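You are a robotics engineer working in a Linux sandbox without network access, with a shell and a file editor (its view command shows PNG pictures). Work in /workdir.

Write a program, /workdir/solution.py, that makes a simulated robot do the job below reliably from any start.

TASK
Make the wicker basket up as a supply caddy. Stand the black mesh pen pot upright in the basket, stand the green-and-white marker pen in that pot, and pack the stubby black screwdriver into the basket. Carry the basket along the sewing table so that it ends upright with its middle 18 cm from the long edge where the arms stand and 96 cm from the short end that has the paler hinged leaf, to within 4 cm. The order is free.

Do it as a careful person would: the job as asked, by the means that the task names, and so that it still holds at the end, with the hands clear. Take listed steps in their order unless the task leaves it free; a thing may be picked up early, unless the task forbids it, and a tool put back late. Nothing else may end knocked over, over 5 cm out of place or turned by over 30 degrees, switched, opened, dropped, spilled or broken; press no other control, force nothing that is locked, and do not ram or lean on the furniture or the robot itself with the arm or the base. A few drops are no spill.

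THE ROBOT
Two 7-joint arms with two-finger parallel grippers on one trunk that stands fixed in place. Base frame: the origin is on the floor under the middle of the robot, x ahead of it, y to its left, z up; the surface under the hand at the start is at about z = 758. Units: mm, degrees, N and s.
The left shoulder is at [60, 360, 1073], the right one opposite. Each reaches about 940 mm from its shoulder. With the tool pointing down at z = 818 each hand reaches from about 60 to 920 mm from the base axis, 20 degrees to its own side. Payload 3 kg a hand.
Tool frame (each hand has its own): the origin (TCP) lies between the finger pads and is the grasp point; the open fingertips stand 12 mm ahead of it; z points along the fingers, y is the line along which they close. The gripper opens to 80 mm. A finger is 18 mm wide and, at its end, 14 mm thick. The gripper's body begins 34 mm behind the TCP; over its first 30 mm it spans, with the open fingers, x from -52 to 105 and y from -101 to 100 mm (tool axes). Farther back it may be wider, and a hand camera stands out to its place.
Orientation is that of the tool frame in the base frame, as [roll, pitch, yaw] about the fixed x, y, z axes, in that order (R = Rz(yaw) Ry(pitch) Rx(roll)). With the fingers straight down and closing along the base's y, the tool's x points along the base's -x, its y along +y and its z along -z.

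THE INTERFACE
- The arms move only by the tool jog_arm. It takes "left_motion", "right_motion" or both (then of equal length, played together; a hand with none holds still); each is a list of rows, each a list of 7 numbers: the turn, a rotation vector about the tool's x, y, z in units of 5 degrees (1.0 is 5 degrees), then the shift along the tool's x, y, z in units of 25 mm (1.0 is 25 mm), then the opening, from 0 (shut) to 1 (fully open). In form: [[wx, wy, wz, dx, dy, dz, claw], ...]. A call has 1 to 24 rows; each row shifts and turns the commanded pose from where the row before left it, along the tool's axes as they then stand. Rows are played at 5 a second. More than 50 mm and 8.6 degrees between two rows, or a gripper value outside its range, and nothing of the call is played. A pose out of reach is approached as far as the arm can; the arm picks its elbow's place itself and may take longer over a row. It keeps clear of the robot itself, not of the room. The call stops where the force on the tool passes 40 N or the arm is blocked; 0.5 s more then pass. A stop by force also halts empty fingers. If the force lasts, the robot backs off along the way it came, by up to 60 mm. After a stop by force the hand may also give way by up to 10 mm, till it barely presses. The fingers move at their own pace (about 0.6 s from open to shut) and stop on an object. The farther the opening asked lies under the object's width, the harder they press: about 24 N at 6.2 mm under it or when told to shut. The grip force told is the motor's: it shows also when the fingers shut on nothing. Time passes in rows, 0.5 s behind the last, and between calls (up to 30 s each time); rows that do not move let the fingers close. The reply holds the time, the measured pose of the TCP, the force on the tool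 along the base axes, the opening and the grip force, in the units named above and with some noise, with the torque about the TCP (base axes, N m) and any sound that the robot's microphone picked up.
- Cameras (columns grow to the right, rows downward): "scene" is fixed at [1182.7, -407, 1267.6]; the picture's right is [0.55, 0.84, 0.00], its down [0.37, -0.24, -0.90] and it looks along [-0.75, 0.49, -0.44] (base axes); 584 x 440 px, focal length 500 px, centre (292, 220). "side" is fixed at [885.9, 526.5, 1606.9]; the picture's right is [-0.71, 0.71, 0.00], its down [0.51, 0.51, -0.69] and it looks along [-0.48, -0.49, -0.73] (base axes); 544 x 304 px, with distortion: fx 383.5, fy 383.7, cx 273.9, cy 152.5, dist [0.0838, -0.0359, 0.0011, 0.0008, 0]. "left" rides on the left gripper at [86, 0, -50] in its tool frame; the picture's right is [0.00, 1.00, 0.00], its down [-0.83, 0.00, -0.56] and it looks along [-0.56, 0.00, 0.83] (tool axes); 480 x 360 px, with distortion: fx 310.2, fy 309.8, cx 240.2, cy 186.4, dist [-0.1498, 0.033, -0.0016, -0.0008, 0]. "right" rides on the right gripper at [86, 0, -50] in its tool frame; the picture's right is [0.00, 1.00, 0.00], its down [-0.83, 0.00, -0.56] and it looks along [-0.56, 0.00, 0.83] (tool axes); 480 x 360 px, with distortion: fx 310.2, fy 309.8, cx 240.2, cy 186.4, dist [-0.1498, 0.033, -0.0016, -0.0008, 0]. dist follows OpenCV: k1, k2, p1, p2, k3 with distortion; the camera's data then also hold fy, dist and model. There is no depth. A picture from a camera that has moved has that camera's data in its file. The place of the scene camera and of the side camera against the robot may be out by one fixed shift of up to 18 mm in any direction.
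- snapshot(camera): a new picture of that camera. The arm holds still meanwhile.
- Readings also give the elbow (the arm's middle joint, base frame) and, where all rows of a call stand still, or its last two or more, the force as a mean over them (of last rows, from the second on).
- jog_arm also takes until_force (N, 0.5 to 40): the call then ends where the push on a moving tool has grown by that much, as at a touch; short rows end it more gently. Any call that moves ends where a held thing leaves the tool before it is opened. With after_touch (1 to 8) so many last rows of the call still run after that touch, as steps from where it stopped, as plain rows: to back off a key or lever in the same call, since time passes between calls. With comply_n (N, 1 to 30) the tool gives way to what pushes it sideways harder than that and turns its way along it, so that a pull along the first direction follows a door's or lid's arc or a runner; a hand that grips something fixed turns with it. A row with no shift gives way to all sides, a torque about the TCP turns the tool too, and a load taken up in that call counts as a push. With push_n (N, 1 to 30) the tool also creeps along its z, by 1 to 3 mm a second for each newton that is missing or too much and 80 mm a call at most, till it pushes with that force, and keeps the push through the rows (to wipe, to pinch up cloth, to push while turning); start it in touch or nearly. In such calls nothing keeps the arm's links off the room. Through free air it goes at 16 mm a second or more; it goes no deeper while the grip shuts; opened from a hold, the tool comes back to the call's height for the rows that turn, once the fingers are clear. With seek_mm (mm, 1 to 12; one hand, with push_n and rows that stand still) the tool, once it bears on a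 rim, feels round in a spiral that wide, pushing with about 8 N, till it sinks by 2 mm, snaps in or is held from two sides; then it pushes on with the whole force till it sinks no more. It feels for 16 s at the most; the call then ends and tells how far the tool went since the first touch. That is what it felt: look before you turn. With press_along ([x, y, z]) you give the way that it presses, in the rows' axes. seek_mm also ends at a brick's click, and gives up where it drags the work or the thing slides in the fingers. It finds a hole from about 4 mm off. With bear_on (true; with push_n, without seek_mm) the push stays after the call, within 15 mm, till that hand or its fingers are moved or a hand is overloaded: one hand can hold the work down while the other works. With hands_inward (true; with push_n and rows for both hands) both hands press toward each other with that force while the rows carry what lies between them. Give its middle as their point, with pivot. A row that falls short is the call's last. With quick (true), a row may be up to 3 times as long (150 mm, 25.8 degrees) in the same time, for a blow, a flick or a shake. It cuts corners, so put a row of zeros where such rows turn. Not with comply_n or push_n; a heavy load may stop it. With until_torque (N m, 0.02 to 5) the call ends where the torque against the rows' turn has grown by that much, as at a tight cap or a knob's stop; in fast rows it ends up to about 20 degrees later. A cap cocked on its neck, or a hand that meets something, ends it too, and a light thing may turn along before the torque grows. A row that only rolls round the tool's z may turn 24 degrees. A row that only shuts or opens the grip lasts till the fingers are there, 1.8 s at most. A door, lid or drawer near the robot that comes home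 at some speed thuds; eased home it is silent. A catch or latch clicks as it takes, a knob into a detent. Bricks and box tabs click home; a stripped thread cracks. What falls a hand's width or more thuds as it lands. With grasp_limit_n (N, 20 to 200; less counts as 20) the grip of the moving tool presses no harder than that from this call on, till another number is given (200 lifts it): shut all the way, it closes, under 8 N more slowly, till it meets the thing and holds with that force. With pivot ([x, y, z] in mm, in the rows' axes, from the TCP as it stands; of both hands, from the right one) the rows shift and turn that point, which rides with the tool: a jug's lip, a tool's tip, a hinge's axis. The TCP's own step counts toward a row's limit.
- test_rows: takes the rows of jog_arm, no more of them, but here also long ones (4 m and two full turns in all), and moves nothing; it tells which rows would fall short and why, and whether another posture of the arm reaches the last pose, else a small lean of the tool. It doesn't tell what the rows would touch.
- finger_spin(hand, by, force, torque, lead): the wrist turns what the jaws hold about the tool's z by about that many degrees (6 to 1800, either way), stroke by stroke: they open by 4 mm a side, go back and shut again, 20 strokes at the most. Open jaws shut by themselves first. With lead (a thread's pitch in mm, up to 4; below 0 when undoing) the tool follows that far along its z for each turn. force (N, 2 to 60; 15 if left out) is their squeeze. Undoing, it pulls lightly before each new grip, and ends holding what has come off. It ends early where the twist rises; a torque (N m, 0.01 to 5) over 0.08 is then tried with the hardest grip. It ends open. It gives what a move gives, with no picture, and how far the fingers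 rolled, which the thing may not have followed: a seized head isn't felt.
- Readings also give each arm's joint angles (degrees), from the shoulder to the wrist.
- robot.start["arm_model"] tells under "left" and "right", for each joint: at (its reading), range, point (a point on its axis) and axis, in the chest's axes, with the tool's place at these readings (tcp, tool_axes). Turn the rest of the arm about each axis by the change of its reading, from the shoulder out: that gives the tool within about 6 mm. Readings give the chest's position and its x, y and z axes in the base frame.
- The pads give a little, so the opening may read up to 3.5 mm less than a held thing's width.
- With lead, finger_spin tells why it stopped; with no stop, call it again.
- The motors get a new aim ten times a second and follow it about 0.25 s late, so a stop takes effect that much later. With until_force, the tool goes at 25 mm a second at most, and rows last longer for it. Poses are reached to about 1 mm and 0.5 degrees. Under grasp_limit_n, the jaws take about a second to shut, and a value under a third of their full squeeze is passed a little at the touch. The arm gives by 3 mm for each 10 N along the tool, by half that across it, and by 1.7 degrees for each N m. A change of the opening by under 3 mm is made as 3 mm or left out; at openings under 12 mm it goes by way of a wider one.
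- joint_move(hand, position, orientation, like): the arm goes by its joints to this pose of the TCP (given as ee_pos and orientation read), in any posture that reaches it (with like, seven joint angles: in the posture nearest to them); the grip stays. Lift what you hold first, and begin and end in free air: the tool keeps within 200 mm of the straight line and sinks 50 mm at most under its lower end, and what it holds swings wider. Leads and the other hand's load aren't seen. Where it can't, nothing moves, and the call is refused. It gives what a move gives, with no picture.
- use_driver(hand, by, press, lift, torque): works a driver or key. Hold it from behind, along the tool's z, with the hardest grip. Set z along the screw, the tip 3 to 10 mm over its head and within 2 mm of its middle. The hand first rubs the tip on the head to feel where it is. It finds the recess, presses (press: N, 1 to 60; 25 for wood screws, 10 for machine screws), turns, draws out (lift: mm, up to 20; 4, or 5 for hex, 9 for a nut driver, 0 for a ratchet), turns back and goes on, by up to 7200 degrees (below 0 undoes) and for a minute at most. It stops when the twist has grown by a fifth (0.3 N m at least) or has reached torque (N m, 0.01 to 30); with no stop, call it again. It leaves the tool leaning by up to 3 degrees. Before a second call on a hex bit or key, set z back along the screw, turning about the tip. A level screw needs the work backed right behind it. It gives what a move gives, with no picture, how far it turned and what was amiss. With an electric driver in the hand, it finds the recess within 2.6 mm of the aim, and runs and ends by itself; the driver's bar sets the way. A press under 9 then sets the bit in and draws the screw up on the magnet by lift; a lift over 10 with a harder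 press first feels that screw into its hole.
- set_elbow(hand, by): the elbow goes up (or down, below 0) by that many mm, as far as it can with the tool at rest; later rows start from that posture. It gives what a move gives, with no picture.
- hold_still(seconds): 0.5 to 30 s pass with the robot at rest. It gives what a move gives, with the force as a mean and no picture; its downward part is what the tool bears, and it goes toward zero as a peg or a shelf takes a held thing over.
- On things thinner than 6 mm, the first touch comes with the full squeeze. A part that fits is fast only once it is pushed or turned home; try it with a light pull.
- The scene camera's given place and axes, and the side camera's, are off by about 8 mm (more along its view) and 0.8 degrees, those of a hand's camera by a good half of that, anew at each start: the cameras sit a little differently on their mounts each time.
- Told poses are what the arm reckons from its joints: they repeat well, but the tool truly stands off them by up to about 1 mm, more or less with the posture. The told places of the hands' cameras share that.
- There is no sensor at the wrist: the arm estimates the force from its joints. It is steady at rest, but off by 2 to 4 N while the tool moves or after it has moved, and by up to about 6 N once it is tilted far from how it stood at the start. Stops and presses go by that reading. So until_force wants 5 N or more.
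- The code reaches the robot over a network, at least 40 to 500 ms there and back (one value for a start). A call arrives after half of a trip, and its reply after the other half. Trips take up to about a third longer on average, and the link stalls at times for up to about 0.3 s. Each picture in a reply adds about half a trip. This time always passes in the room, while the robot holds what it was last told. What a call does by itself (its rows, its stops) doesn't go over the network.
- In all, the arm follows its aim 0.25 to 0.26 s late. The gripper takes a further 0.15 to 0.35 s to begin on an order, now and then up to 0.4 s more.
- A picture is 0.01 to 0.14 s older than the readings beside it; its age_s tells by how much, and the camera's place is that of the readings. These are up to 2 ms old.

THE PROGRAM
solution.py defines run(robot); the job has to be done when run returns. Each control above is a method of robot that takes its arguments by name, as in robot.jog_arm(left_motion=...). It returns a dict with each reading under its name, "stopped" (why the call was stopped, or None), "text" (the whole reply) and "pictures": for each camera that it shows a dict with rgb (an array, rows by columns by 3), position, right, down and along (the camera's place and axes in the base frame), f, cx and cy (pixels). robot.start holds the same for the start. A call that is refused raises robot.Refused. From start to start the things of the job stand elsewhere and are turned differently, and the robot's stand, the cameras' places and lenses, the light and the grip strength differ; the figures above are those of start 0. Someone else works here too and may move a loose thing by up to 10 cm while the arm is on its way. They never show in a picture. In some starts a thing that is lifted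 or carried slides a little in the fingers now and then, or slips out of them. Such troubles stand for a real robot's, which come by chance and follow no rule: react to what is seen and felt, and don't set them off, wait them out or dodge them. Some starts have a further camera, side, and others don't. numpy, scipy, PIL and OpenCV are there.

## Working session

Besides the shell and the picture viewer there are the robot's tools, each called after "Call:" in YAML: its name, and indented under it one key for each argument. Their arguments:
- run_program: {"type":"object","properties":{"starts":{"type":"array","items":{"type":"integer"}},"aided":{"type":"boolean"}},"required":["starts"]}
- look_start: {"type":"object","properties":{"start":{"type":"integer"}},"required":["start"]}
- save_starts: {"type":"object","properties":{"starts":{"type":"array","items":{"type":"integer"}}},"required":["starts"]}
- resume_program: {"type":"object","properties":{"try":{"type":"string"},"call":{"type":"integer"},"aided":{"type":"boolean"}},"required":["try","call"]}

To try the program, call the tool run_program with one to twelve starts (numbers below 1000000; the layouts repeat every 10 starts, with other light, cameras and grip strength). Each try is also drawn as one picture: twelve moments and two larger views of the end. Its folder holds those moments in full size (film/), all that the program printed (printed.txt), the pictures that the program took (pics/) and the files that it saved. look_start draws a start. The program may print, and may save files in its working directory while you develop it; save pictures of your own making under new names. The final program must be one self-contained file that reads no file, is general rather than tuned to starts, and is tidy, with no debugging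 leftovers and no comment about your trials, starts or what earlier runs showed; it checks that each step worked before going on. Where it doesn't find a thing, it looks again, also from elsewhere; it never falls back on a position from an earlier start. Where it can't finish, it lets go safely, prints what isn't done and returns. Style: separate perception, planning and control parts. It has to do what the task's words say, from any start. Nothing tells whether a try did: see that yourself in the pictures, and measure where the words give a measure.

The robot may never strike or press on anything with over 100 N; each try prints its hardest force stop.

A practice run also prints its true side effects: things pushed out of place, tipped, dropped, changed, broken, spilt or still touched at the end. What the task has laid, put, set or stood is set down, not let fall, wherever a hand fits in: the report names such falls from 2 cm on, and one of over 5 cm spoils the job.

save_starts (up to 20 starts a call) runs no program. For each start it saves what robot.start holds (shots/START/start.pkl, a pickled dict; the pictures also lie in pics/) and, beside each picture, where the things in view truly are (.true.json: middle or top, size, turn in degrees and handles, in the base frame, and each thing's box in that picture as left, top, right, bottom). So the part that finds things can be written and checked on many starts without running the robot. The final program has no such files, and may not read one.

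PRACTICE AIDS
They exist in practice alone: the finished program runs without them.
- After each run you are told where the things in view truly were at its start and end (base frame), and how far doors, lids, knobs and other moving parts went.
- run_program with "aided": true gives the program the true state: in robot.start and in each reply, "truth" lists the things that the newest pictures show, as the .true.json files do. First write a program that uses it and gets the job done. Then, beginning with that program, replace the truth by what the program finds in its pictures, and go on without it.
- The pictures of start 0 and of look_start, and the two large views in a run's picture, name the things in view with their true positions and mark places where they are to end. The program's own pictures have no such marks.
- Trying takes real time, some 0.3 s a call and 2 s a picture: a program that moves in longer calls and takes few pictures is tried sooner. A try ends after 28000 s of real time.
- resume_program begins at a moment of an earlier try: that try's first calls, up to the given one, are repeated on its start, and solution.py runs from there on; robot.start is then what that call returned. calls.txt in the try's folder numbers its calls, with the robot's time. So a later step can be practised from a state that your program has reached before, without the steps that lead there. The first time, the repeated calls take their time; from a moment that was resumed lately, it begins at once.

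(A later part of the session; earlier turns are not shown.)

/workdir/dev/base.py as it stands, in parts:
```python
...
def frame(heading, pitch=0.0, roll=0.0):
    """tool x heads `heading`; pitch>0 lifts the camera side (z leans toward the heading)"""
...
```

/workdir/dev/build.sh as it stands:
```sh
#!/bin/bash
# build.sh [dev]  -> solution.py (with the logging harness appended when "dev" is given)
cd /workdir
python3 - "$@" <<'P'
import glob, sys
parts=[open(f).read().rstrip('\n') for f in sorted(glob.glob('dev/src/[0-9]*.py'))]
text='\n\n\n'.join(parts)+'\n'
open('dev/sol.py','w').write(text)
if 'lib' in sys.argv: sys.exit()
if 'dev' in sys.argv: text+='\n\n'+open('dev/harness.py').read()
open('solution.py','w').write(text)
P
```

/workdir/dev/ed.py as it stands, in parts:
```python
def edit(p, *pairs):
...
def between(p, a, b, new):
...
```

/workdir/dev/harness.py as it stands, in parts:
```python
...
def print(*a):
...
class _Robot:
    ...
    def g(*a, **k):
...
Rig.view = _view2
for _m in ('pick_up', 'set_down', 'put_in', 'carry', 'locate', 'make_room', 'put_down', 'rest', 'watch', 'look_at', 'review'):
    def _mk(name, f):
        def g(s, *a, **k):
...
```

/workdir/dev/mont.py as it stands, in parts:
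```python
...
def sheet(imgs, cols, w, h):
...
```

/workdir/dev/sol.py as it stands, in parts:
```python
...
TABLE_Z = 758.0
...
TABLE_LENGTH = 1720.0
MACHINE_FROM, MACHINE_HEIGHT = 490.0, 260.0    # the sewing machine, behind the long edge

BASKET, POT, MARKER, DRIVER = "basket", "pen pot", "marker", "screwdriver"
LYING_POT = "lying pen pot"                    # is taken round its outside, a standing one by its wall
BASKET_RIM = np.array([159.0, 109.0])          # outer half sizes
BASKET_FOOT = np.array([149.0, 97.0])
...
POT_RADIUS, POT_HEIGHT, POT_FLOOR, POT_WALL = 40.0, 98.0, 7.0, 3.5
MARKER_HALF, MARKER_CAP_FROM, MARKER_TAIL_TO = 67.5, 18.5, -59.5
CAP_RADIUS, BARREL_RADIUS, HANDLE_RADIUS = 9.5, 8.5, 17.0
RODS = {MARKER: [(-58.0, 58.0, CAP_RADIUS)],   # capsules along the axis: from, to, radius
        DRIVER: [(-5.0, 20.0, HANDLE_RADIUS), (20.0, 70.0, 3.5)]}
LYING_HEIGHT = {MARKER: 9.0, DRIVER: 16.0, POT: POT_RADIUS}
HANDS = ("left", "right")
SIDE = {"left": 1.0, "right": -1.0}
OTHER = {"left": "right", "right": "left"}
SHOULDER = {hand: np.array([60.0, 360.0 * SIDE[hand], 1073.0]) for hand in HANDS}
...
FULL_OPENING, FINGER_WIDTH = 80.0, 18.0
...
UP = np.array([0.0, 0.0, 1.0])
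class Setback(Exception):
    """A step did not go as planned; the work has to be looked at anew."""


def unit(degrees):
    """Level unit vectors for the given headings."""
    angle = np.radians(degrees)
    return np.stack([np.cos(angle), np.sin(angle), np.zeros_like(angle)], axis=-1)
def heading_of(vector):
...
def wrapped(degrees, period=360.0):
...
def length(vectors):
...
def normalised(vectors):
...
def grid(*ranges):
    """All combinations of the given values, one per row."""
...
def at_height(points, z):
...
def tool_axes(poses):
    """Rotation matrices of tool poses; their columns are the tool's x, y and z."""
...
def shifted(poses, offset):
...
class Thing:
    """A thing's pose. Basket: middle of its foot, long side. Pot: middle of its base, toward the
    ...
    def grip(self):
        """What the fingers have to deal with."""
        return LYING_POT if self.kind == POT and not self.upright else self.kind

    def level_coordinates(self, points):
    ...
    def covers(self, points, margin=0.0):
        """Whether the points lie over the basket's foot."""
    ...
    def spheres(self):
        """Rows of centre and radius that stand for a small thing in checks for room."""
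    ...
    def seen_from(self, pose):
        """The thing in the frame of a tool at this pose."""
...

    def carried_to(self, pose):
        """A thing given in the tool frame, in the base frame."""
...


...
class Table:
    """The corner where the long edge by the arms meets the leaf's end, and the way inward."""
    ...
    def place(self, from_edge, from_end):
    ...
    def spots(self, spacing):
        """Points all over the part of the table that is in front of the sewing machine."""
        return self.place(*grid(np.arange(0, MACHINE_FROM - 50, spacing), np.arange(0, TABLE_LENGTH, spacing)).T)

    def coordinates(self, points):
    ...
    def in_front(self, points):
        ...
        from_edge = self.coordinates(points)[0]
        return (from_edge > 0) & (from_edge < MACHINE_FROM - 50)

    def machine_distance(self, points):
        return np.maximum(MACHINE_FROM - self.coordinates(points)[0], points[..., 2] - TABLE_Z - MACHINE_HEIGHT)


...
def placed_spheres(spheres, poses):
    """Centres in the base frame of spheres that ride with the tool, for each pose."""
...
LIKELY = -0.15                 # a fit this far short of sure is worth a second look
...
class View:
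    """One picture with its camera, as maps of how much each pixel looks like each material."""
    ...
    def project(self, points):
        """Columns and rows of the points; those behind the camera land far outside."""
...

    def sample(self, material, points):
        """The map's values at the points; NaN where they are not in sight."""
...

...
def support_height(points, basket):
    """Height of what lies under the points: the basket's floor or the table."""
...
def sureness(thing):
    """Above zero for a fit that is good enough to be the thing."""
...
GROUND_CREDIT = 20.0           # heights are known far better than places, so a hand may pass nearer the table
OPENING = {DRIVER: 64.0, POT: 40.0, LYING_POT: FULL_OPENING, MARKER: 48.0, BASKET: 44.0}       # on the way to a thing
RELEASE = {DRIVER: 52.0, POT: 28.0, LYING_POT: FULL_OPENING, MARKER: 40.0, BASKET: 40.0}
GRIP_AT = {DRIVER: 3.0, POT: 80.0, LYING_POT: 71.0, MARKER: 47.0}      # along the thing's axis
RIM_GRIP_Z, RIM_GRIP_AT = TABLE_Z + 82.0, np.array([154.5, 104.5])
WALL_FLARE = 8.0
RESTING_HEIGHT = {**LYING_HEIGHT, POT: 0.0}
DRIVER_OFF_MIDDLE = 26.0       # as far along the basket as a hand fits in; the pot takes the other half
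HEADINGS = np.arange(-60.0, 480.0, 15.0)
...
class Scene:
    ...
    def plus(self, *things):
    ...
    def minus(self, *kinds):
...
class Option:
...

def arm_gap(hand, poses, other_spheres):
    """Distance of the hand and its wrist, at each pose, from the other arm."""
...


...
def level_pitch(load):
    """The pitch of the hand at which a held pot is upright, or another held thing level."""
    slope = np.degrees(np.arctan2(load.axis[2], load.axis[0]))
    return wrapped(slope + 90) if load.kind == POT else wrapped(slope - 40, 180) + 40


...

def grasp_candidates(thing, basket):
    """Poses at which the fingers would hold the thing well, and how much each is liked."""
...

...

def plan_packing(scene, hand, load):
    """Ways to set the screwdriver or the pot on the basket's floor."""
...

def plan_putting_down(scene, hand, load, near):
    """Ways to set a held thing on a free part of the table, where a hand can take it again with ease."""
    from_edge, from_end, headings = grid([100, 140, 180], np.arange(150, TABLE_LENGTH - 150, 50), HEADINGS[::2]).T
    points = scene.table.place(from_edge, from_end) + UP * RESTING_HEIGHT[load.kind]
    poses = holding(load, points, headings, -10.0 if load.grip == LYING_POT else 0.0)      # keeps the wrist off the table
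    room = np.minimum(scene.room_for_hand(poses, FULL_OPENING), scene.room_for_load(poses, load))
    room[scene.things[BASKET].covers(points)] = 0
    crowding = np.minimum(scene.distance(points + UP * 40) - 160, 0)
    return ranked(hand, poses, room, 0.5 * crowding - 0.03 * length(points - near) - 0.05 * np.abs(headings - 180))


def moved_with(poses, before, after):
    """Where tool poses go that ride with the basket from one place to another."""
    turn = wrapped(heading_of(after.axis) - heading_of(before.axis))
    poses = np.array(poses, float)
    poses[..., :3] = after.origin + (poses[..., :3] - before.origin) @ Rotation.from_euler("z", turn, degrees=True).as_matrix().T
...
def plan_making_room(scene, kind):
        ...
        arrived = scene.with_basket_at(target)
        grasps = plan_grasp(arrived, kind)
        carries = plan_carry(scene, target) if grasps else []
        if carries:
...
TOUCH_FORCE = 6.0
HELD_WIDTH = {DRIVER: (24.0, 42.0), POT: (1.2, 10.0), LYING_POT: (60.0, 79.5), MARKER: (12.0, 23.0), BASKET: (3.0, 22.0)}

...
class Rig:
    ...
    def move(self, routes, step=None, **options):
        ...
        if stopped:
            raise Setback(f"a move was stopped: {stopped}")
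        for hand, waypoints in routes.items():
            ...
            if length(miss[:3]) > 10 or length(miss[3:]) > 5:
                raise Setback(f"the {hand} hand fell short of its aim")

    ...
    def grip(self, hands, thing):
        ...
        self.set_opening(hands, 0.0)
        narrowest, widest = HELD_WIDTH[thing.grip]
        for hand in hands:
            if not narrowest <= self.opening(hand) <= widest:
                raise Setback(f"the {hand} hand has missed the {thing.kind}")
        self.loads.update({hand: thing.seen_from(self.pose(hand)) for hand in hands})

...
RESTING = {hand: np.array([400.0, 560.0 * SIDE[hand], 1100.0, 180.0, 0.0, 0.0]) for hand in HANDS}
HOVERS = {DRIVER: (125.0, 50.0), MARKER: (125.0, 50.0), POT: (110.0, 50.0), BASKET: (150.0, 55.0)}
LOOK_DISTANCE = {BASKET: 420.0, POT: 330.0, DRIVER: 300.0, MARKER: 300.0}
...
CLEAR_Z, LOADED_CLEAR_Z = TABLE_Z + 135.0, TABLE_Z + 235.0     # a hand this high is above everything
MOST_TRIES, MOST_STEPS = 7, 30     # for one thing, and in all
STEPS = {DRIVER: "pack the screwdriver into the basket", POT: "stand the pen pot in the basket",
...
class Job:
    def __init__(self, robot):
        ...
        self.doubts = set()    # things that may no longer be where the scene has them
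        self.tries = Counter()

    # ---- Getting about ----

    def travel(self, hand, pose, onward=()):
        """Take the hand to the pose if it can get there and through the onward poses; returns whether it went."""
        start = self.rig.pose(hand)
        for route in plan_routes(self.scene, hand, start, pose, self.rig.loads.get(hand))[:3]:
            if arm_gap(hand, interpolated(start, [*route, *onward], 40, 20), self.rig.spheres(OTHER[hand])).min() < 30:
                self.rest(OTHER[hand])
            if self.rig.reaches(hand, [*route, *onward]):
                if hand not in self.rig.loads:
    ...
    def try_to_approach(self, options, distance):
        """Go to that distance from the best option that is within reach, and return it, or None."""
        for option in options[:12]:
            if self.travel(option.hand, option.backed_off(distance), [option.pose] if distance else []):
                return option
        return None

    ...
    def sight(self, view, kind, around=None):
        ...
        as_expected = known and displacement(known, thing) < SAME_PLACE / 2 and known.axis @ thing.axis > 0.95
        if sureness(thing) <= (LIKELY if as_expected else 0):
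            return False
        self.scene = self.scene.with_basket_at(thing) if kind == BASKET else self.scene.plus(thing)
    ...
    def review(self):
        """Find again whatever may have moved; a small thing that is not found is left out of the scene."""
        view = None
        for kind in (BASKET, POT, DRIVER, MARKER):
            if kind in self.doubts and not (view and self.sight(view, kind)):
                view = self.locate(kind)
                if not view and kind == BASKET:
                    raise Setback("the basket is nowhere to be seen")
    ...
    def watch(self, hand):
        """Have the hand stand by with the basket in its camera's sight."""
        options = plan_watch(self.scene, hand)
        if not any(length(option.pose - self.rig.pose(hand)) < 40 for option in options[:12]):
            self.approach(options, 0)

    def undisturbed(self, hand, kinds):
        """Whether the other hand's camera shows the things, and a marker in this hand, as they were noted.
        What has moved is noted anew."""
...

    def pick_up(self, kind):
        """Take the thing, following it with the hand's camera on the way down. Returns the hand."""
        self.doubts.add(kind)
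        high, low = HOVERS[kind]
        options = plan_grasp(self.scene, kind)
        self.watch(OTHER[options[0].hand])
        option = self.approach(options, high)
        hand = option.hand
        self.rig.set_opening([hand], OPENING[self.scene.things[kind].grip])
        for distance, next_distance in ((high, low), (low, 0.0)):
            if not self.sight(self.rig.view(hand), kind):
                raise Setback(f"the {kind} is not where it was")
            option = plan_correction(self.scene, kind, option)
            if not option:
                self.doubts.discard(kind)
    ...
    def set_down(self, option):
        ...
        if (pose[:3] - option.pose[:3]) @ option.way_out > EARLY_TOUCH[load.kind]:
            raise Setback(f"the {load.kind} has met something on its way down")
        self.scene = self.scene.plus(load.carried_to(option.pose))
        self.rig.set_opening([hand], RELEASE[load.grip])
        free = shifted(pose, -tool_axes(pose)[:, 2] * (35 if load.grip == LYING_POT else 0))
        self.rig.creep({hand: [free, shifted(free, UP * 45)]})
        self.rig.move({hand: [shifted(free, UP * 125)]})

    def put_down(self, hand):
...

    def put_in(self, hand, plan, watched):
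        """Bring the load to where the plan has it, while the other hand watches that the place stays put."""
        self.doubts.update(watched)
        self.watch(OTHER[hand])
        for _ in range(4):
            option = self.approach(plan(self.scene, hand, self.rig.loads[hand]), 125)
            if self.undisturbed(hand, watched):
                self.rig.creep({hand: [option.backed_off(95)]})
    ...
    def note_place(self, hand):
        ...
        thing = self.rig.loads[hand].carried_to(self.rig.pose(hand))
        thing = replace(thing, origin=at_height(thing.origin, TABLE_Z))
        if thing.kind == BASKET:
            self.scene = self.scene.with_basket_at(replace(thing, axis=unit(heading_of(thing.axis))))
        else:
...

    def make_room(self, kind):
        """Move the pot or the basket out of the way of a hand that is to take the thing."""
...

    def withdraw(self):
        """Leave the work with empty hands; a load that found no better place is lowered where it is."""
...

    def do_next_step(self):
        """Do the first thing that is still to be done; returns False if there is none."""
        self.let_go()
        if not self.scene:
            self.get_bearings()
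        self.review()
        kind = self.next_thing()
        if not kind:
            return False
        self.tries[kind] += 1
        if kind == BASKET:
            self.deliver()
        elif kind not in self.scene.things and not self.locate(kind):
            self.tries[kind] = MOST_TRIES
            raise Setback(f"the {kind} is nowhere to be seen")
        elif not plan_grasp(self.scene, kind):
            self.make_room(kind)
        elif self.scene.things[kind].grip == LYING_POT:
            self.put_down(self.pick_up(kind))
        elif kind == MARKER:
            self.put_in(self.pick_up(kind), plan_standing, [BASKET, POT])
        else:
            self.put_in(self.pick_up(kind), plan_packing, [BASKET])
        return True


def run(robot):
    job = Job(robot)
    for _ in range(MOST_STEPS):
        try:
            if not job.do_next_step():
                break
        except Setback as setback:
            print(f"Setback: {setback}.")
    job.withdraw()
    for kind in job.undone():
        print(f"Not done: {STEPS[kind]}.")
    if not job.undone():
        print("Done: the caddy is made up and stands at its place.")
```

```bash
cd /workdir/dev; cat ed.py; python3 - <<'E'
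from ed import *
edit(M,
('''MACHINE_FROM, MACHINE_HEIGHT = 490.0, 260.0    # the sewing machine, behind the long edge
''','''MACHINE_FROM, MACHINE_HEIGHT = 490.0, 300.0    # the sewing machine: behind the long edge, and above the table
MACHINE_MIDDLE, MACHINE_HALF = 810.0, 310.0    # from the leaf's end
CLUTTER_BEHIND = 90.0          # beside the machine, small things stand this much farther back
'''),
('''LYING_POT = "lying pen pot"                    # is taken round its outside, a standing one by its wall
''','''STRADDLED_POT = "straddled pen pot"            # with the fingers round its outside, not on its wall
'''),
('''MARKER_HALF, MARKER_CAP_FROM, MARKER_TAIL_TO = 67.5, 18.5, -59.5
''','''MARKER_HALF = 67.5
'''),
('''    """A step did not go as planned; the work has to be looked at anew."""
''','''    """A step did not go as planned; the work has to be looked at anew."""


class Obstruction(Setback):
    """A hand did not get where it was to go, so it had better go elsewhere next time."""
'''),
('''        """What the fingers have to deal with."""
        return LYING_POT if self.kind == POT and not self.upright else self.kind
''','''        """What the fingers have to deal with, for a thing given in the tool frame."""
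        return STRADDLED_POT if self.kind == POT and not self.upright else self.kind
'''),
('''    def carried_to(self, pose):''','''    def between_pads(self):
        """A small thing given in the tool frame, as the closing pads turn it."""
        axis = normalised(self.axis * [1, 0, 1])
        return replace(self, origin=self.origin + (axis - self.axis) * (self.origin @ self.axis), axis=axis)

    def carried_to(self, pose):'''),
('''        return self.place(*grid(np.arange(0, MACHINE_FROM - 50, spacing), np.arange(0, TABLE_LENGTH, spacing)).T)
''','''        return self.place(*grid(np.arange(0, MACHINE_FROM - 10, spacing), np.arange(0, TABLE_LENGTH, spacing)).T)
'''),
('''(from_edge < MACHINE_FROM - 50)''','''(from_edge < MACHINE_FROM - 10)'''),
('''        return np.maximum(MACHINE_FROM - self.coordinates(points)[0], points[..., 2] - TABLE_Z - MACHINE_HEIGHT)
''','''        from_edge, from_end = self.coordinates(points)
        beside = np.abs(from_end - MACHINE_MIDDLE) - MACHINE_HALF
        before = np.maximum(MACHINE_FROM - from_edge, np.minimum(beside, MACHINE_FROM + CLUTTER_BEHIND - from_edge))
        return np.maximum(before, points[..., 2] - TABLE_Z - MACHINE_HEIGHT)
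'''))
edit(V,('''    def sample(self, material, points):''','''    def shows(self, point):
        """Whether the point lies within the picture."""
        column, row = self.project(point)
        rows, columns = self.maps["wood"].shape
        return 0 < column < columns and 0 < row < rows

    def sample(self, material, points):'''))
edit(P,
('''OPENING = {DRIVER: 64.0, POT: 40.0, LYING_POT: FULL_OPENING, MARKER: 48.0, BASKET: 44.0}       # on the way to a thing
RELEASE = {DRIVER: 52.0, POT: 28.0, LYING_POT: FULL_OPENING, MARKER: 40.0, BASKET: 40.0}
GRIP_AT = {DRIVER: 3.0, POT: 80.0, LYING_POT: 71.0, MARKER: 47.0}      # along the thing's axis
''','''OPENING = {DRIVER: 64.0, POT: 40.0, STRADDLED_POT: FULL_OPENING, MARKER: 54.0, BASKET: 44.0}   # on the way to a thing
RELEASE = {DRIVER: 52.0, POT: 28.0, STRADDLED_POT: FULL_OPENING, MARKER: 40.0, BASKET: 40.0}
GRIP_AT = {DRIVER: 3.0, POT: 80.0, STRADDLED_POT: 42.0, MARKER: 47.0}  # along the thing's axis
'''),
('''RESTING_HEIGHT = {**LYING_HEIGHT, POT: 0.0}
''','''RESTING_HEIGHT = {**LYING_HEIGHT, POT: 0.0, STRADDLED_POT: LYING_HEIGHT[POT]}
'''),
('''    """The pitch of the hand at which a held pot is upright, or another held thing level."""''','''    """The pitch of the hand at which a pot held by its wall is upright, or another held thing level."""'''),
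('''if load.kind == POT else wrapped(slope - 40, 180) + 40''','''if load.grip == POT else wrapped(slope - 40, 180) + 40'''))
between(P,'def grasp_candidates(thing, basket):','def plan_packing(','''def rod_grasps(rod, basket, alongs, skews, pitches):
    """Poses for taking a lying rod, and how much each is liked. The fingers are so far along it
    toward the hand's back, and so much askew; they turn it straight as they close."""
    alongs, skews, pitches, turns = grid(alongs, skews, pitches, np.arange(-180, 721, 180)).T
    headings = heading_of(rod.axis) + turns
    points = rod.origin - unit(headings) * alongs[:, None] + rod.axis * GRIP_AT[DRIVER] * (rod.kind == DRIVER)
    finger_drop = 12 * np.cos(np.radians(pitches)) + 9 * np.abs(np.sin(np.radians(pitches)))
    points[:, 2] = np.maximum(points[:, 2], support_height(rod.origin, basket) + finger_drop + 2.5)
    return posed(points, headings + skews, pitches), -0.25 * np.abs(skews) - 0.05 * np.abs(alongs)


def proper_grasps(thing, basket):
    """Sets of poses at which the fingers hold the thing as the job needs it, each with the likings and the ways out."""
    if thing.kind == DRIVER:
        yield *rod_grasps(thing, basket, [0], [0], [-15, 0, 10, 20]), UP
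    elif thing.kind == MARKER:
        poses, _ = rod_grasps(thing, basket, [GRIP_AT[MARKER]], [0], [0, 15, 25, 32, 37])
        yield poses, 0.6 * poses[:, 4], UP
    elif thing.upright:
        headings, sides, pitches = grid(HEADINGS, [-90, 90], [-15, 0, 15]).T
        points = thing.origin + UP * GRIP_AT[POT] + unit(headings + sides) * (POT_RADIUS - POT_WALL / 2)
        yield posed(points, headings, pitches), -0.2 * np.abs(pitches) - 0.02 * np.abs(headings - 180), UP


def makeshift_grasps(thing, basket):
    """The same for holds that only serve to bring the thing to a better place on the table."""
    if thing.kind == DRIVER:
        yield *rod_grasps(thing, basket, [0], np.arange(-40, 41, 10), [-15, 0, 15, 25, 35, 42]), UP
    elif thing.kind == MARKER:
        yield *rod_grasps(thing, basket, np.arange(-50, 51, 25), np.arange(-40, 41, 20), [-15, 0, 15, 27, 37]), UP
    elif not thing.upright:
        headings, sides = grid(heading_of(thing.axis) + [-180, 180, 540], [-90, 90]).T
        points = thing.origin + thing.axis * (POT_HEIGHT - 11) + unit(headings + sides) * (POT_RADIUS - POT_WALL / 2)
        poses = posed(points + UP * 4, headings, 63.0)
        yield poses, np.full(len(poses), 25.0), -tool_axes(poses)[..., 2]
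        headings, pitches, alongs, rises = grid(heading_of(thing.axis) + np.arange(-180, 721, 180),
                                                [0, 20, 40], [0, 35], [10, 16, 24]).T
        points = thing.origin + thing.axis * GRIP_AT[STRADDLED_POT] - unit(headings) * alongs[:, None]
        yield posed(points + np.outer(rises, UP), headings, pitches), -1.5 * rises - 0.1 * alongs, UP


def plan_grasp(scene, kind, grasps):
    """Ways to take the thing with one of those grasps; a proper one for the screwdriver also has to fit into the basket."""
    thing, options = scene.things[kind], []
    for poses, liking, ways_out in grasps(thing, scene.things[BASKET]):
        opening = OPENING[thing.seen_from(poses[0]).grip]
        room = np.min([scene.room_for_hand(shifted(poses, ways_out * distance), opening, touched=kind)
                       for distance in (0, 40, 80)], axis=0)
        options += [option for hand in HANDS
                    for option in ranked(hand, poses, room, liking - 0.02 * length(thing.origin - SHOULDER[hand]), ways_out)]
    if kind == DRIVER and grasps is proper_grasps:
        places = [plan_packing(scene.minus(kind), option.hand, thing.seen_from(option.pose)) for option in options]
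        options = [replace(option, merit=option.merit + place[0].merit) for option, place in zip(options, places) if place]
    return best_first(options)


def plan_correction(scene, before, option):
    """The same grasp on the thing as it lies now, or None if that takes more than a small step."""
    thing = scene.things[before.kind]
    pose = moved_with(option.pose, before, thing)
    small = length(pose[:3] - option.pose[:3]) < 25 and thing.axis @ before.axis > np.cos(np.radians(15))
    room = scene.room_for_hand(pose, OPENING[thing.seen_from(pose).grip], touched=thing.kind)
    return replace(option, pose=pose) if small and room > 1 else None


''')
between(P,'def plan_putting_down(','def moved_with(','''def plan_putting_down(scene, hand, load, near):
    """Ways to set a held thing on a free part of the table, where a hand can take it again with ease."""
    from_edge, from_end, headings = grid([120, 160, 200], np.arange(150, TABLE_LENGTH - 150, 50), HEADINGS[::2]).T
    points = scene.table.place(from_edge, from_end) + UP * RESTING_HEIGHT[load.grip]
    poses = holding(load, points, headings)
    inside_edge = scene.table.coordinates(placed_spheres(load.spheres(), poses))[0].min(axis=-1)
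    room = np.min([scene.room_for_hand(poses, FULL_OPENING), scene.room_for_load(poses, load), inside_edge - 60], axis=0)
    room[scene.things[BASKET].covers(points)] = 0
    liking = 0.5 * np.minimum(scene.distance(points + UP * 40) - 160, 0) - 0.03 * length(points - near)
    if load.grip == STRADDLED_POT:     # its mouth is to face the arm
        return ranked(hand, poses, room, liking + 30 * (tool_axes(poses) @ load.axis) @ unit(180 + 45 * SIDE[hand]))
    return ranked(hand, poses, room, liking - 0.05 * np.abs(headings - 180))


''')
edit(P,
('''    """Where tool poses go that ride with the basket from one place to another."""''','''    """Where tool poses go that ride with a thing from one place to another."""'''),
('''        grasps = plan_grasp(arrived, kind)
        carries''','''        grasps = plan_grasp(arrived, kind, proper_grasps) or plan_grasp(arrived, kind, makeshift_grasps)
        carries'''))
edit(C,
('LYING_POT: (60.0, 79.5)','STRADDLED_POT: (60.0, 79.5)'),
('''            raise Setback(f"a move was stopped: {stopped}")''','''            raise Obstruction(f"a move was stopped: {stopped}")'''),
('''raise Setback(f"the {hand} hand fell short of its aim")''','''raise Obstruction(f"the {hand} hand fell short of its aim")'''),
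('''        narrowest, widest = HELD_WIDTH[thing.grip]
        for hand in hands:
            if not narrowest <= self.opening(hand) <= widest:
                raise Setback(f"the {hand} hand has missed the {thing.kind}")
        self.loads.update({hand: thing.seen_from(self.pose(hand)) for hand in hands})''','''        loads = {hand: thing.seen_from(self.pose(hand)) for hand in hands}
        for hand, load in loads.items():
            narrowest, widest = HELD_WIDTH[load.grip]
            if not narrowest <= self.opening(hand) <= widest:
                raise Obstruction(f"the {hand} hand has missed the {thing.kind}")
        self.loads.update({hand: load.between_pads() if load.kind in RODS else load for hand, load in loads.items()})'''))
E
grep -n "LYING_POT\|grasp_candidates\|plan_grasp\|\.grip\b" src/*.py t_plan.py harness.py
```

```text
def edit(p, *pairs):
    s=open(p).read()
    for a,b in pairs:
        assert s.count(a)==1, (s.count(a), a)
        s=s.replace(a,b)
    open(p,'w').write(s)
def between(p, a, b, new):
    s=open(p).read(); i=s.index(a); j=s.index(b,i) if b else len(s)
    open(p,'w').write(s[:i]+new+s[j:])
M,V,P,C,T=['/workdir/dev/src/'+n for n in ('00_models.py','10_perception.py','20_planning.py','30_control.py','40_task.py')]
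src/20_planning.py:115:    return wrapped(slope + 90) if load.grip == POT else wrapped(slope - 40, 180) + 40
src/20_planning.py:187:def plan_grasp(scene, kind, grasps):
src/20_planning.py:191:        opening = OPENING[thing.seen_from(poses[0]).grip]
src/20_planning.py:207:    room = scene.room_for_hand(pose, OPENING[thing.seen_from(pose).grip], touched=thing.kind)
src/20_planning.py:252:    points = scene.table.place(from_edge, from_end) + UP * RESTING_HEIGHT[load.grip]
src/20_planning.py:258:    if load.grip == STRADDLED_POT:     # its mouth is to face the arm
src/20_planning.py:340:        grasps = plan_grasp(arrived, kind, proper_grasps) or plan_grasp(arrived, kind, makeshift_grasps)
src/20_planning.py:376:        gaps = scene.room_for_hand(poses, OPENING[load.grip] if load else FULL_OPENING)
src/30_control.py:41:        return self.opening(hand) < HELD_WIDTH[self.loads[hand].grip][0]
src/30_control.py:127:            narrowest, widest = HELD_WIDTH[load.grip]
src/40_task.py:181:        options = plan_grasp(self.scene, kind)
src/40_task.py:185:        self.rig.set_opening([hand], OPENING[self.scene.things[kind].grip])
src/40_task.py:194:        self.rig.grip([hand], self.scene.things[kind])
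src/40_task.py:213:        self.rig.set_opening([hand], RELEASE[load.grip])
src/40_task.py:214:        free = shifted(pose, -tool_axes(pose)[:, 2] * (35 if load.grip == LYING_POT else 0))
src/40_task.py:251:        self.rig.grip(HANDS, planned_for)
src/40_task.py:290:        if kind != POT and kind in packed and POT in packed and plan_grasp(self.scene, POT):
src/40_task.py:360:        elif not plan_grasp(self.scene, kind):
src/40_task.py:362:        elif self.scene.things[kind].grip == LYING_POT:
t_plan.py:17:        t0=time.time(); g=plan_grasp(sc,kind)
t_plan.py:20:            sc=sc.with_basket_at(tg); g=plan_grasp(sc,kind)
```

```bash
cd /workdir/dev; python3 - <<'E'
from ed import *
edit(P,
('''def proper_grasps(thing, basket):''','''def wall_grasps(pot, height, pitches):
    """Poses for taking a standing pot by its wall, and how much each is liked."""
    headings, sides, pitches = grid(HEADINGS, [-90, 90], pitches).T
    points = pot.origin + UP * height + unit(headings + sides) * (POT_RADIUS - POT_WALL / 2)
    return posed(points, headings, pitches), -0.2 * np.abs(pitches) - 0.02 * np.abs(headings - 180)


def proper_grasps(thing, basket):'''),
('''        headings, sides, pitches = grid(HEADINGS, [-90, 90], [-15, 0, 15]).T
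        points = thing.origin + UP * GRIP_AT[POT] + unit(headings + sides) * (POT_RADIUS - POT_WALL / 2)
        yield posed(points, headings, pitches), -0.2 * np.abs(pitches) - 0.02 * np.abs(headings - 180), UP
''','''        yield *wall_grasps(thing, GRIP_AT[POT], [-15, 0, 15]), UP
'''),
('''    elif not thing.upright:
        headings, sides''','''    elif thing.upright:
        yield *wall_grasps(thing, POT_HEIGHT - 9, [20, 30]), UP
    else:
        headings, sides'''))
edit(T,
('''HOVERS = {''','''WAITING = {hand: np.array([620.0, 500.0 * SIDE[hand], 1000.0]) for hand in HANDS}      # with a load: over the table
HOVERS = {'''),
('''        self.tries = Counter()
''','''        self.tries = Counter()
        self.aim = None        # the pose that a hand last set out to work at
        self.shunned = []      # such poses that could not be reached
'''),
('''        start = self.rig.pose(hand)
        if length(start - RESTING[hand]) > 10:
            routes = plan_routes(self.scene, hand, start, RESTING[hand], self.rig.loads.get(hand))
            self.rig.move({hand: routes[0]})
''','''        start, load = self.rig.pose(hand), self.rig.loads.get(hand)
        end = np.r_[WAITING[hand], 180.0, start[4:]] if load else RESTING[hand]
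        if length(start - end) > 10:
            self.rig.move({hand: plan_routes(self.scene, hand, start, end, load)[0]})
'''),
('''        for option in options[:12]:
            if self.travel(option.hand, option.backed_off(distance), [option.pose] if distance else []):
                return option
''','''        for option in best_first(shunning(options, self.shunned))[:12]:
            self.aim = option.pose
            if self.travel(option.hand, option.backed_off(distance), [option.pose] if distance else []):
                return option
'''),
('''        if sureness(thing) <= (LIKELY if as_expected else 0):
''','''        if sureness(thing) <= (LIKELY if as_expected else 0) or (kind == BASKET and not view.shows(thing.origin)):
'''),
('''        view = None
        for kind in (BASKET, POT, DRIVER, MARKER):
            if kind in self.doubts and not''','''        view = None
        for hand in self.rig.loads:
            self.rest(hand)
        for kind in (BASKET, POT, DRIVER, MARKER):
            if kind in self.doubts - {load.kind for load in self.rig.loads.values()} and not'''),
('''        options = plan_watch(self.scene, hand)
        if not any(length(option.pose - self.rig.pose(hand)) < 40 for option in options[:12]):
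            self.approach(options, 0)
''','''        options = plan_watch(self.scene, hand)
        if not any(length(option.pose - self.rig.pose(hand)) < 40 for option in options):
            busy = self.rig.spheres(OTHER[hand])
            self.try_to_approach([option for option in options
                                  if not self.rig.loads or arm_gap(hand, option.pose, busy) > 30], 0)
'''),
('''    def pick_up(self, kind):
        """Take the thing, following it with the hand's camera on the way down. Returns the hand."""
        self.doubts.add(kind)
        high, low = HOVERS[kind]
        options = plan_grasp(self.scene, kind)
        self.watch(OTHER[options[0].hand])
        option = self.approach(options, high)
        hand = option.hand
        self.rig.set_opening([hand], OPENING[self.scene.things[kind].grip])
        for distance, next_distance in ((high, low), (low, 0.0)):
            if not self.sight(self.rig.view(hand), kind):
                raise Setback(f"the {kind} is not where it was")
            option = plan_correction(self.scene, kind, option)
''','''    def pick_up(self, kind, options):
        """Take the thing in one of these ways, following it with the hand's camera on the way down. Returns the hand."""
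        self.doubts.add(kind)
        high, low = HOVERS[kind]
        option = self.approach(options, high)
        hand = option.hand
        self.rig.set_opening([hand], OPENING[self.scene.things[kind].seen_from(option.pose).grip])
        for distance, next_distance in ((high, low), (low, 0.0)):
            before = self.scene.things[kind]
            if not self.sight(self.rig.view(hand), kind):
                raise Setback(f"the {kind} is not where it was")
            option = plan_correction(self.scene, before, option)
'''),
('''            raise Setback(f"the {load.kind} has met something on its way down")
        self.scene = self.scene.plus(load.carried_to(option.pose))
        self.rig.set_opening([hand], RELEASE[load.grip])
        free = shifted(pose, -tool_axes(pose)[:, 2] * (35 if load.grip == LYING_POT else 0))
        self.rig.creep({hand: [free, shifted(free, UP * 45)]})
        self.rig.move({hand: [shifted(free, UP * 125)]})
''','''            raise Obstruction(f"the {load.kind} has met something on its way down")
        self.scene = self.scene.plus(load.carried_to(option.pose))
        self.doubts.add(load.kind)
        self.rig.set_opening([hand], RELEASE[load.grip])
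        self.rig.creep({hand: [shifted(pose, UP * 45)]})
        self.rig.move({hand: [shifted(pose, UP * 125)]})
'''),
('''    def put_in(self, hand, plan, watched):
        """Bring the load to where the plan has it, while the other hand watches that the place stays put."""
        self.doubts.update(watched)
        self.watch(OTHER[hand])
        for _ in range(4):
            option = self.approach(plan(self.scene, hand, self.rig.loads[hand]), 125)
''','''    def put_in(self, kind, grasps):
        """Take the thing to its place in the caddy, while the other hand watches that the place stays put."""
        plan, watched = (plan_standing, [BASKET, POT]) if kind == MARKER else (plan_packing, [BASKET])
        self.watch(OTHER[grasps[0].hand])
        hand = self.pick_up(kind, grasps)
        self.doubts.update(watched)
        for _ in range(4):
            option = self.approach(plan(self.scene, hand, self.rig.loads[hand]), 125)
            self.watch(OTHER[hand])
'''))
between(T,'    def make_room(self, kind):','    def withdraw(self):','''    def bring_within_reach(self, kind):
        """Lay the thing where it can be taken properly, or else move the pot or the basket out of the way."""
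        packed = [thing.kind for thing in self.scene.contents()]
        if grasps := plan_grasp(self.scene, kind, makeshift_grasps):
            self.put_down(self.pick_up(kind, grasps))
        elif kind != POT and POT in packed and (grasps := plan_grasp(self.scene, POT, proper_grasps)) and kind in packed:
            self.put_down(self.pick_up(POT, grasps))
        elif kind not in packed and (target := plan_making_room(self.scene, kind)):
            self.carry(target)
        else:
            self.tries[kind] += MOST_TRIES // 2
            self.doubts.update([BASKET, kind])
            raise Setback(f"no hand fits at the {kind}")

    def back_off(self):
        """Set the basket down if it is still held, and lift the hands off the work."""
        for hand in list(self.rig.loads):
            if self.rig.has_lost_load(hand):
                self.note_place(hand)
                del self.rig.loads[hand]
        if any(load.kind == BASKET for load in self.rig.loads.values()):
            self.lower_basket()
        for hand in HANDS:
            if hand not in self.rig.loads and self.rig.asked[hand] == 0:
                self.rig.set_opening([hand], OPENING[BASKET])
            pose = self.rig.pose(hand)
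            clear = LOADED_CLEAR_Z if hand in self.rig.loads else CLEAR_Z
            if pose[2] < clear - 10:
                self.rig.follow({hand: [shifted(pose, UP * (clear - pose[2]))]}, 12)

''')
between(T,'    def do_next_step(self):',None,'''    def do_next_step(self):
        """Do the first thing that is still to be done; returns False if there is none."""
        self.back_off()
        if not self.scene:
            self.get_bearings()
        self.review()
        if self.rig.loads:
            self.put_down(*self.rig.loads)
            return True
        kind = self.next_thing()
        if not kind:
            return False
        self.tries[kind] += 1
        if kind == BASKET:
            self.deliver()
        elif kind not in self.scene.things and not self.locate(kind):
            self.tries[kind] = MOST_TRIES
            raise Setback(f"the {kind} is nowhere to be seen")
        elif grasps := plan_grasp(self.scene, kind, proper_grasps):
            self.put_in(kind, grasps)
        else:
            self.bring_within_reach(kind)
        return True

    def learn_from(self, setback):
        """After an obstruction, the basket may have been moved, and the same pose is not tried first again."""
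        if isinstance(setback, Obstruction) and self.aim is not None:
            self.doubts.add(BASKET)
            self.shunned.append(self.aim)


def run(robot):
    job = Job(robot)
    for _ in range(MOST_STEPS):
        try:
            if not job.do_next_step():
                break
        except Setback as setback:
            print(f"Setback: {setback}.")
            job.learn_from(setback)
    job.withdraw()
    for kind in job.undone():
        print(f"Not done: {STEPS[kind]}.")
    if not job.undone():
        print("Done: the caddy is made up and stands at its place.")
''')
edit(P,('''def arm_gap(''','''def shunning(options, poses):
    """The options, marked down where they are near those poses, and doubly so where they are turned alike."""
    def penalty(option):
        return sum(15 * np.exp(-(length(option.pose[:3] - pose[:3]) / 70) ** 2) * (1 + (length(option.pose[3:] - pose[3:]) < 14))
                   for pose in poses)

    return [replace(option, merit=option.merit - penalty(option)) for option in options] if poses else options


def arm_gap('''))
edit(T,('MOST_TRIES, MOST_STEPS = 7, 30','MOST_TRIES, MOST_STEPS = 9, 40'))
edit('harness.py',("'make_room'","'bring_within_reach'"))
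E
./build.sh lib; cat t_plan.py
```

```text
import sys, json, time
sys.path.insert(0,'/workdir/dev')
from sol import *
np.set_printoptions(precision=0,suppress=True,linewidth=160)
def scene_of(s):
    T={}
    for c in ('scene','left','right'):
        T.update({x['name']:x for x in json.load(open(f'shots/{s}/pics/000_{c}.true.json'))['things']})
    tf=T['table front']['top']; table=Table(np.array([tf[0]-180,tf[1]+860,TABLE_Z]),unit(0.))
    b=T['finished-work basket']; m=T['marker pen']; d=T['stubby screwdriver']
    return Scene(table,{BASKET:Thing(BASKET,at_height(b['centre'],TABLE_Z),unit(b['yaw'])),POT:Thing(POT,at_height(T['pen pot']['centre'],TABLE_Z),UP),
        MARKER:Thing(MARKER,np.array(m['centre']),unit(m['yaw'])),DRIVER:Thing(DRIVER,np.array(d['handles'][0]),unit(d['yaw']))})
if __name__=='__main__':
  for s in sys.argv[1:]:
    sc=scene_of(s); print('==',s,{k[:3]:(t.origin[:2],round(float(heading_of(t.axis)))) for k,t in sc.things.items()})
    for kind in (DRIVER,POT,MARKER):
        t0=time.time(); g=plan_grasp(sc,kind)
        if not g:
            tg=plan_making_room(sc,kind); print('  room',tg and tg.origin-sc.things[BASKET].origin,'%.1fs'%(time.time()-t0))
            sc=sc.with_basket_at(tg); g=plan_grasp(sc,kind)
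        g=g[0]; load=sc.things[kind].seen_from(g.pose); r=sc.room_for_hand(g.pose,OPENING[kind],kind); sc=sc.minus(kind)
        p=(plan_standing(sc,g.hand,load) if kind==MARKER else plan_packing(sc,g.hand,load))[0]
        th=load.carried_to(p.pose)
        print(' ',kind[:6],g.hand,g.pose,'room %.0f reach %.0f'%(r,reach_margin(g.hand,g.pose)),'->',p.pose,'room %.0f/%.0f reach %.0f'%(sc.room_for_hand(p.pose,RELEASE[kind],POT if kind==MARKER else None),sc.room_for_load(p.pose,load),reach_margin(p.hand,p.pose)),'at',sc.things[BASKET].level_coordinates(th.origin),'%.1fs'%(time.time()-t0))
        if kind==MARKER:
            h=p.pose[3]; lean=normalised(UP*91-unit(h)*39); th=Thing(MARKER,sc.things[POT].origin+UP*7+unit(h)*12+lean*67,lean)
        sc=sc.plus(th)
    b=sc.things[BASKET]; hd=heading_of(b.axis)-wrapped(heading_of(b.axis),90)
    c=plan_carry(sc,Thing(BASKET,sc.table.place(*GOAL),unit(hd)))
    print('  carry',[(h,b.level_coordinates(o.pose[:3]),o.pose[3:],round(float(sc.room_for_hand(o.pose,44,BASKET)))) for h,o in c[0].grips.items()] if c else None, c and round(c[0].merit))
```

```bash
cd /workdir/dev; python3 - <<'E'
from ed import *
edit(T,('''        thing = replace(thing, origin=at_height(thing.origin, TABLE_Z))
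''','''        thing = replace(thing, origin=at_height(thing.origin, TABLE_Z))
        self.doubts.add(thing.kind)
'''))
edit('t_plan.py',('g=plan_grasp(sc,kind)\n        if not g:','g=plan_grasp(sc,kind,proper_grasps)\n        if not g:\n            m=plan_grasp(sc,kind,makeshift_grasps); print("  makeshift",m and (m[0].hand,m[0].pose,m[0].merit,sc.room_for_hand(m[0].pose,OPENING[kind],kind)))'),('g=plan_grasp(sc,kind)\n        g=g[0]','g=plan_grasp(sc,kind,proper_grasps) or plan_grasp(sc,kind,makeshift_grasps)\n        g=g[0]'))
E
./build.sh lib; cat > t_cover.py <<'E'
import sys; sys.path.insert(0,'/workdir/dev')
from t_plan import *
import matplotlib
E
cat > t_cover.py <<'E'
import sys; sys.path.insert(0,'/workdir/dev')
from t_plan import *
rnd=np.random.default_rng(0); mode=sys.argv[1]; N=int(sys.argv[2])
for kind in (DRIVER,MARKER,POT):
    C=Counter(); bad=[]
    while sum(C.values())<N:
        s=rnd.integers(10); sc=scene_of(s); t=sc.things[kind]; b=sc.things[BASKET]
        if kind!=DRIVER: sc=sc.minus(DRIVER)
        if mode=='moved':
            t=replace(t,origin=t.origin+unit(rnd.uniform(0,360))*rnd.uniform(50,100),axis=t.axis if kind==POT else unit(heading_of(t.axis)+rnd.uniform(-40,40)))
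        elif mode=='dropped':
            p=t.origin+(b.origin-t.origin)*rnd.uniform(0,0.8)**2+unit(rnd.uniform(0,360))*rnd.uniform(0,200)
            t=Thing(kind,at_height(p,TABLE_Z+LYING_HEIGHT[kind]),unit(rnd.uniform(0,360)))
        else:
            p=b.origin+b.axis*rnd.uniform(-140,140)+np.cross(UP,b.axis)*rnd.uniform(-90,90)
            t=Thing(kind,at_height(p,TABLE_Z+8+LYING_HEIGHT[kind]),unit(rnd.uniform(0,360))); sc=Scene(sc.table,{BASKET:b})
        sp=t.spheres(); e=sc.table.coordinates(sp[:,:3])[0]
        if (sc.minus(kind).distance(sp[:,:3])-sp[:,3]).min()<1 or e.min()<0 or e.max()>500 or b.covers(t.origin)!=(mode=='basket'): continue
        sc=sc.plus(t)
        if plan_grasp(sc,kind,proper_grasps): r='proper'
        elif g:=plan_grasp(sc,kind,makeshift_grasps):
            r='makeshift'+('S' if t.seen_from(g[0].pose).grip==STRADDLED_POT else '')
            l=t.seen_from(g[0].pose); l=l.between_pads() if kind!=POT else l
            if not plan_putting_down(sc.minus(kind),g[0].hand,l,g[0].pose[:3]): r+='-noput'
        elif mode!='basket' and plan_making_room(sc,kind): r='room'
        else: r='none'; bad.append((int(s),t.origin[:2].round().tolist(),round(float(heading_of(t.axis)))))
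        C[r]+=1
    print(mode,kind,dict(C),bad[:10] if mode!='basket' else '',flush=True)
E
cd ..; export OMP_NUM_THREADS=1; python3 dev/t_plan.py 0 4 & (time python3 dev/t_cover.py basket 100) 2>&1 | grep -v '^$\|user\|sys'; wait; timeout 500 python3 dev/t_cover.py moved 100 & timeout 500 python3 dev/t_cover.py dropped 100; wait
```

```text
== 0 {'bas': (array([660., 100.]), -90), 'pen': (array([518., 365.]), 0), 'mar': (array([ 718., -133.]), 12), 'scr': (array([ 681., -213.]), -87)}
  screwd right [ 681. -216.  775.  273.   20.    0.] room 19 reach 126 -> [655.  74. 783. 360.  20.   0.] room 15/22 reach 60 at [26. -8.] 0.2s
  pen po left [518. 403. 838. 180.   0.   0.] room 22 reach 115 -> [660. 186. 846. 180.   0.   0.] room 22/18 reach 94 at [-48.   0.] 0.3s
  makeshift ('right', array([ 669., -143.,  774.,  232.,  -15.,    0.]), np.float64(-12.56104890752529), np.float64(16.75146177212946))
  room [ 0. 60.  0.] 2.8s
  marker left [ 672. -143.  775.   12.   37.    0.] room 25 reach 50 -> [661. 209. 888. 240. -45.   0.] room 22/20 reach 22 at [-51.   1.] 3.4s
  carry [('left', array([-154.,  -50.]), array([180.,   0.,   8.]), 20), ('right', array([154.,  50.]), array([180.,   0.,  -8.]), 25)] 15
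== 4 {'bas': (array([660.,  50.]), -90), 'pen': (array([693., 449.]), 0), 'mar': (array([ 658., -384.]), -142), 'scr': (array([ 741., -185.]), 19)}
  makeshift ('right', array([ 744., -184.,  774.,  239.,  -15.,    0.]), np.float64(-10.582050081730507), np.float64(16.286506620621992))
  room [ 0. 60.  0.] 5.3s
  screwd right [ 744. -184.  775.  379.   20.    0.] room 24 reach 15 -> [655.  84. 783. 360.  20.   0.] room 15/22 reach 60 at [26. -8.] 5.5s
  pen po left [693. 487. 838. 180.   0.   0.] room 22 reach 121 -> [660. 196. 846. 180.   0.   0.] room 22/18 reach 95 at [-48.   0.] 0.3s
  marker right [ 695. -355.  775.  218.   37.    0.] room 25 reach 37 -> [660. 159. 888. 255. -45.   0.] room 39/20 reach 96 at [-51.   1.] 0.8s
  carry [('left', array([-154.,  -50.]), array([180.,   0.,   8.]), 20), ('right', array([154.,  50.]), array([180.,   0.,  -8.]), 25)] 15
basket screwdriver {'none': 59, 'makeshift': 33, 'proper': 8} 
basket marker {'none': 39, 'makeshift': 57, 'proper': 4} 
basket pen pot {'makeshiftS': 95, 'none': 5} 
real	0m59.170s
moved screwdriver {'proper': 81, 'makeshift': 16, 'none': 2, 'room': 1} [(5, [899.0, -265.0], 71), (5, [919.0, -188.0], 109)]
moved marker {'proper': 97, 'makeshift': 3} []
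moved pen pot {'proper': 100} []
dropped screwdriver {'proper': 74, 'makeshift': 15, 'none': 4, 'room': 7} [(9, [765.0, -67.0], -40), (5, [895.0, -54.0], -68), (5, [930.0, -366.0], 141), (5, [887.0, -3.0], -37)]
dropped marker {'proper': 88, 'makeshift': 8, 'room': 4} []
dropped pen pot {'makeshift': 50, 'makeshiftS': 43, 'room': 6, 'none': 1} [(8, [849.0, 230.0], -92)]
```

```bash
cd /workdir/dev; python3 - <<'E'
from ed import *
edit(P,('def rod_grasps(rod, basket, alongs, skews, pitches):','def rod_grasps(rod, basket, alongs, skews, pitches, rolls=(0,)):'),
('alongs, skews, pitches, turns = grid(alongs, skews, pitches, np','alongs, skews, pitches, rolls, turns = grid(alongs, skews, pitches, rolls, np'),
('''    finger_drop = 12 * np.cos(np.radians(pitches)) + 9 * np.abs(np.sin(np.radians(pitches)))
    points[:, 2] = np.maximum(points[:, 2], support_height(rod.origin, basket) + finger_drop + 2.5)
    return posed(points, headings + skews, pitches), -0.25 * np.abs(skews) - 0.05 * np.abs(alongs)
''','''    poses = posed(points, headings + skews, pitches, rolls)
    finger_drop = np.abs(tool_axes(poses)[:, 2]) @ [FINGER_WIDTH / 2, OPENING[rod.kind] / 2 + 14, 12]
    poses[:, 2] = np.maximum(poses[:, 2], support_height(rod.origin, basket) + finger_drop + 2.5)
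    return poses, -0.25 * np.abs(skews) - 0.05 * np.abs(alongs) - np.abs(rolls)
'''),
('np.arange(-40, 41, 10), [-15, 0, 15, 25, 35, 42]), UP','np.arange(-39, 40, 13), [-15, 0, 15, 28, 40], [-12, 0, 12]), UP'),
('''        opening = OPENING[thing.seen_from(poses[0]).grip]
''','''        opening = OPENING[thing.seen_from(poses[0]).grip]
'''))
E
./build.sh lib; cd ..; cat > /tmp/a.py <<'E'
import sys; sys.path.insert(0,'/workdir/dev')
from t_plan import *
import sol
for s,p,h in [(5, [899.0, -265.0], 71), (5, [919.0, -188.0], 109),(9, [765.0, -67.0], -40), (5, [895.0, -54.0], -68), (5, [930.0, -366.0], 141), (5, [887.0, -3.0], -37),(1,[910,-294],-90),(1,[910,-318],-90)]:
    sc=scene_of(s); t=Thing(DRIVER,np.array([*p,774.]),unit(float(h))); sc=sc.plus(t); t0=time.time()
    g=plan_grasp(sc,DRIVER,makeshift_grasps); print(s,sc.table.coordinates(t.origin),sc.things[BASKET].origin,g and (g[0].hand,g[0].pose,reach_margin(g[0].hand,g[0].pose),sc.room_for_hand(g[0].pose,64,DRIVER)),'%.2f'%(time.time()-t0))
    if not g:
        P_,_,_=next(makeshift_grasps(t,sc.things[BASKET])); r=sc.room_for_hand(P_,64,DRIVER); m=np.maximum(reach_margin('left',P_),reach_margin('right',P_)); i=np.minimum(r-5,m).argmax(); print('   best',P_[i],r[i],m[i], plan_making_room(sc,DRIVER) is not None)
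E
python3 /tmp/a.py
```

```text
5 (np.float64(419.0), np.float64(1015.0)) [647. 167. 758.] [] 0.25
   best [ 900. -262.  783.  212.  -15.   12.] 16.96163000684362 -2.1054221341801167 False
5 (np.float64(439.0), np.float64(938.0)) [647. 167. 758.] [] 0.20
   best [ 918. -185.  783.  328.   40.   12.] 7.812340704443159 -0.680942506723909 False
9 (np.float64(285.0), np.float64(767.0)) [623.  16. 758.] [] 0.20
   best [767. -69. 783. 166.  15. -12.] -4.569415518305178 3.098003656489823 False
5 (np.float64(415.0), np.float64(804.0)) [647. 167. 758.] [] 0.19
   best [896. -57. 783. 331.  40.  12.] 25.256808695946233 -17.39555379081537 False
5 (np.float64(450.0), np.float64(1116.0)) [647. 167. 758.] ('right', array([ 928., -364.,  784.,  334.,   28.,   12.]), np.float64(0.3788869327197517), np.float64(5.855300950537639)) 0.19
5 (np.float64(407.0), np.float64(753.0)) [647. 167. 758.] [] 0.23
   best [889.  -5. 783. 362.  40.  12.] 24.43706479414743 -20.592947759098365 False
1 (np.float64(430.0), np.float64(994.0)) [639.   8. 758.] [] 0.22
   best [ 910. -297.  783.  309.   40.   12.] 3.853734755678147 13.326122540357687 False
1 (np.float64(430.0), np.float64(1018.0)) [639.   8. 758.] [] 0.21
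   best [ 910. -321.  783.  309.   40.   12.] 3.853734755678147 16.17932504868645 False
```

```bash
cd /workdir; cat > /tmp/mach.py <<'E'
import sys,json,pickle,os; sys.path.insert(0,'dev')
from sol import *
from mont import sheet
out=[]
for s in range(36):
    st=pickle.load(open(f'shots/{s}/start.pkl','rb'))
    tf=[t for f in ('scene','side','left','right') if os.path.exists(f'shots/{s}/pics/000_{f}.true.json') for t in json.load(open(f'shots/{s}/pics/000_{f}.true.json'))['things'] if t['name']=='table front'][0]['top']
    T=Table(np.array([tf[0]-180,tf[1]+860,758.]),unit(0.))
    for cam in ('scene','side'):
        if cam not in st['pictures']: continue
        p=st['pictures'][cam]; v=View(p,(0.5,-0.3)); K=3
        if not all(v.shows(T.place(e,n)+UP*z) for e,n,z in ((580,1100,280),(520,900,0),(580,800,250))): continue
        im=cv2.resize(p['rgb'],None,fx=K,fy=K,interpolation=cv2.INTER_CUBIC)
        def line(P,col):
            c,r=v.project(np.array(P)); cv2.polylines(im,[np.c_[c*K+1,r*K+1].astype(np.int32)],False,col,1)
        a=np.radians(np.arange(0,361,10.))
        line(T.place(580+70*np.cos(a),np.full(37,975.))+np.outer(195+70*np.sin(a),UP),(255,0,0))
        line(T.place(580+55*np.cos(a),880+55*np.sin(a)),(0,255,0))
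        line([T.place(580,n)+UP*z for n,z in ((580,0),(580,250),(1080,250),(1080,0),(580,0))],(0,255,255))
        c,r=v.project(T.place(570,830)+UP*120); c,r=int(c*K),int(r*K); im=cv2.copyMakeBorder(im,400,400,400,400,0)[r+400-300:r+400+300,c+400-380:c+400+380]
        out.append((f'{s} {cam} {np.round(v.position)}',im[...,::-1]))
print(len(out)); cv2.imwrite('dev/m.png',sheet(out[:6],3,620,490))
E
python3 /tmp/mach.py
```

```text
24
```

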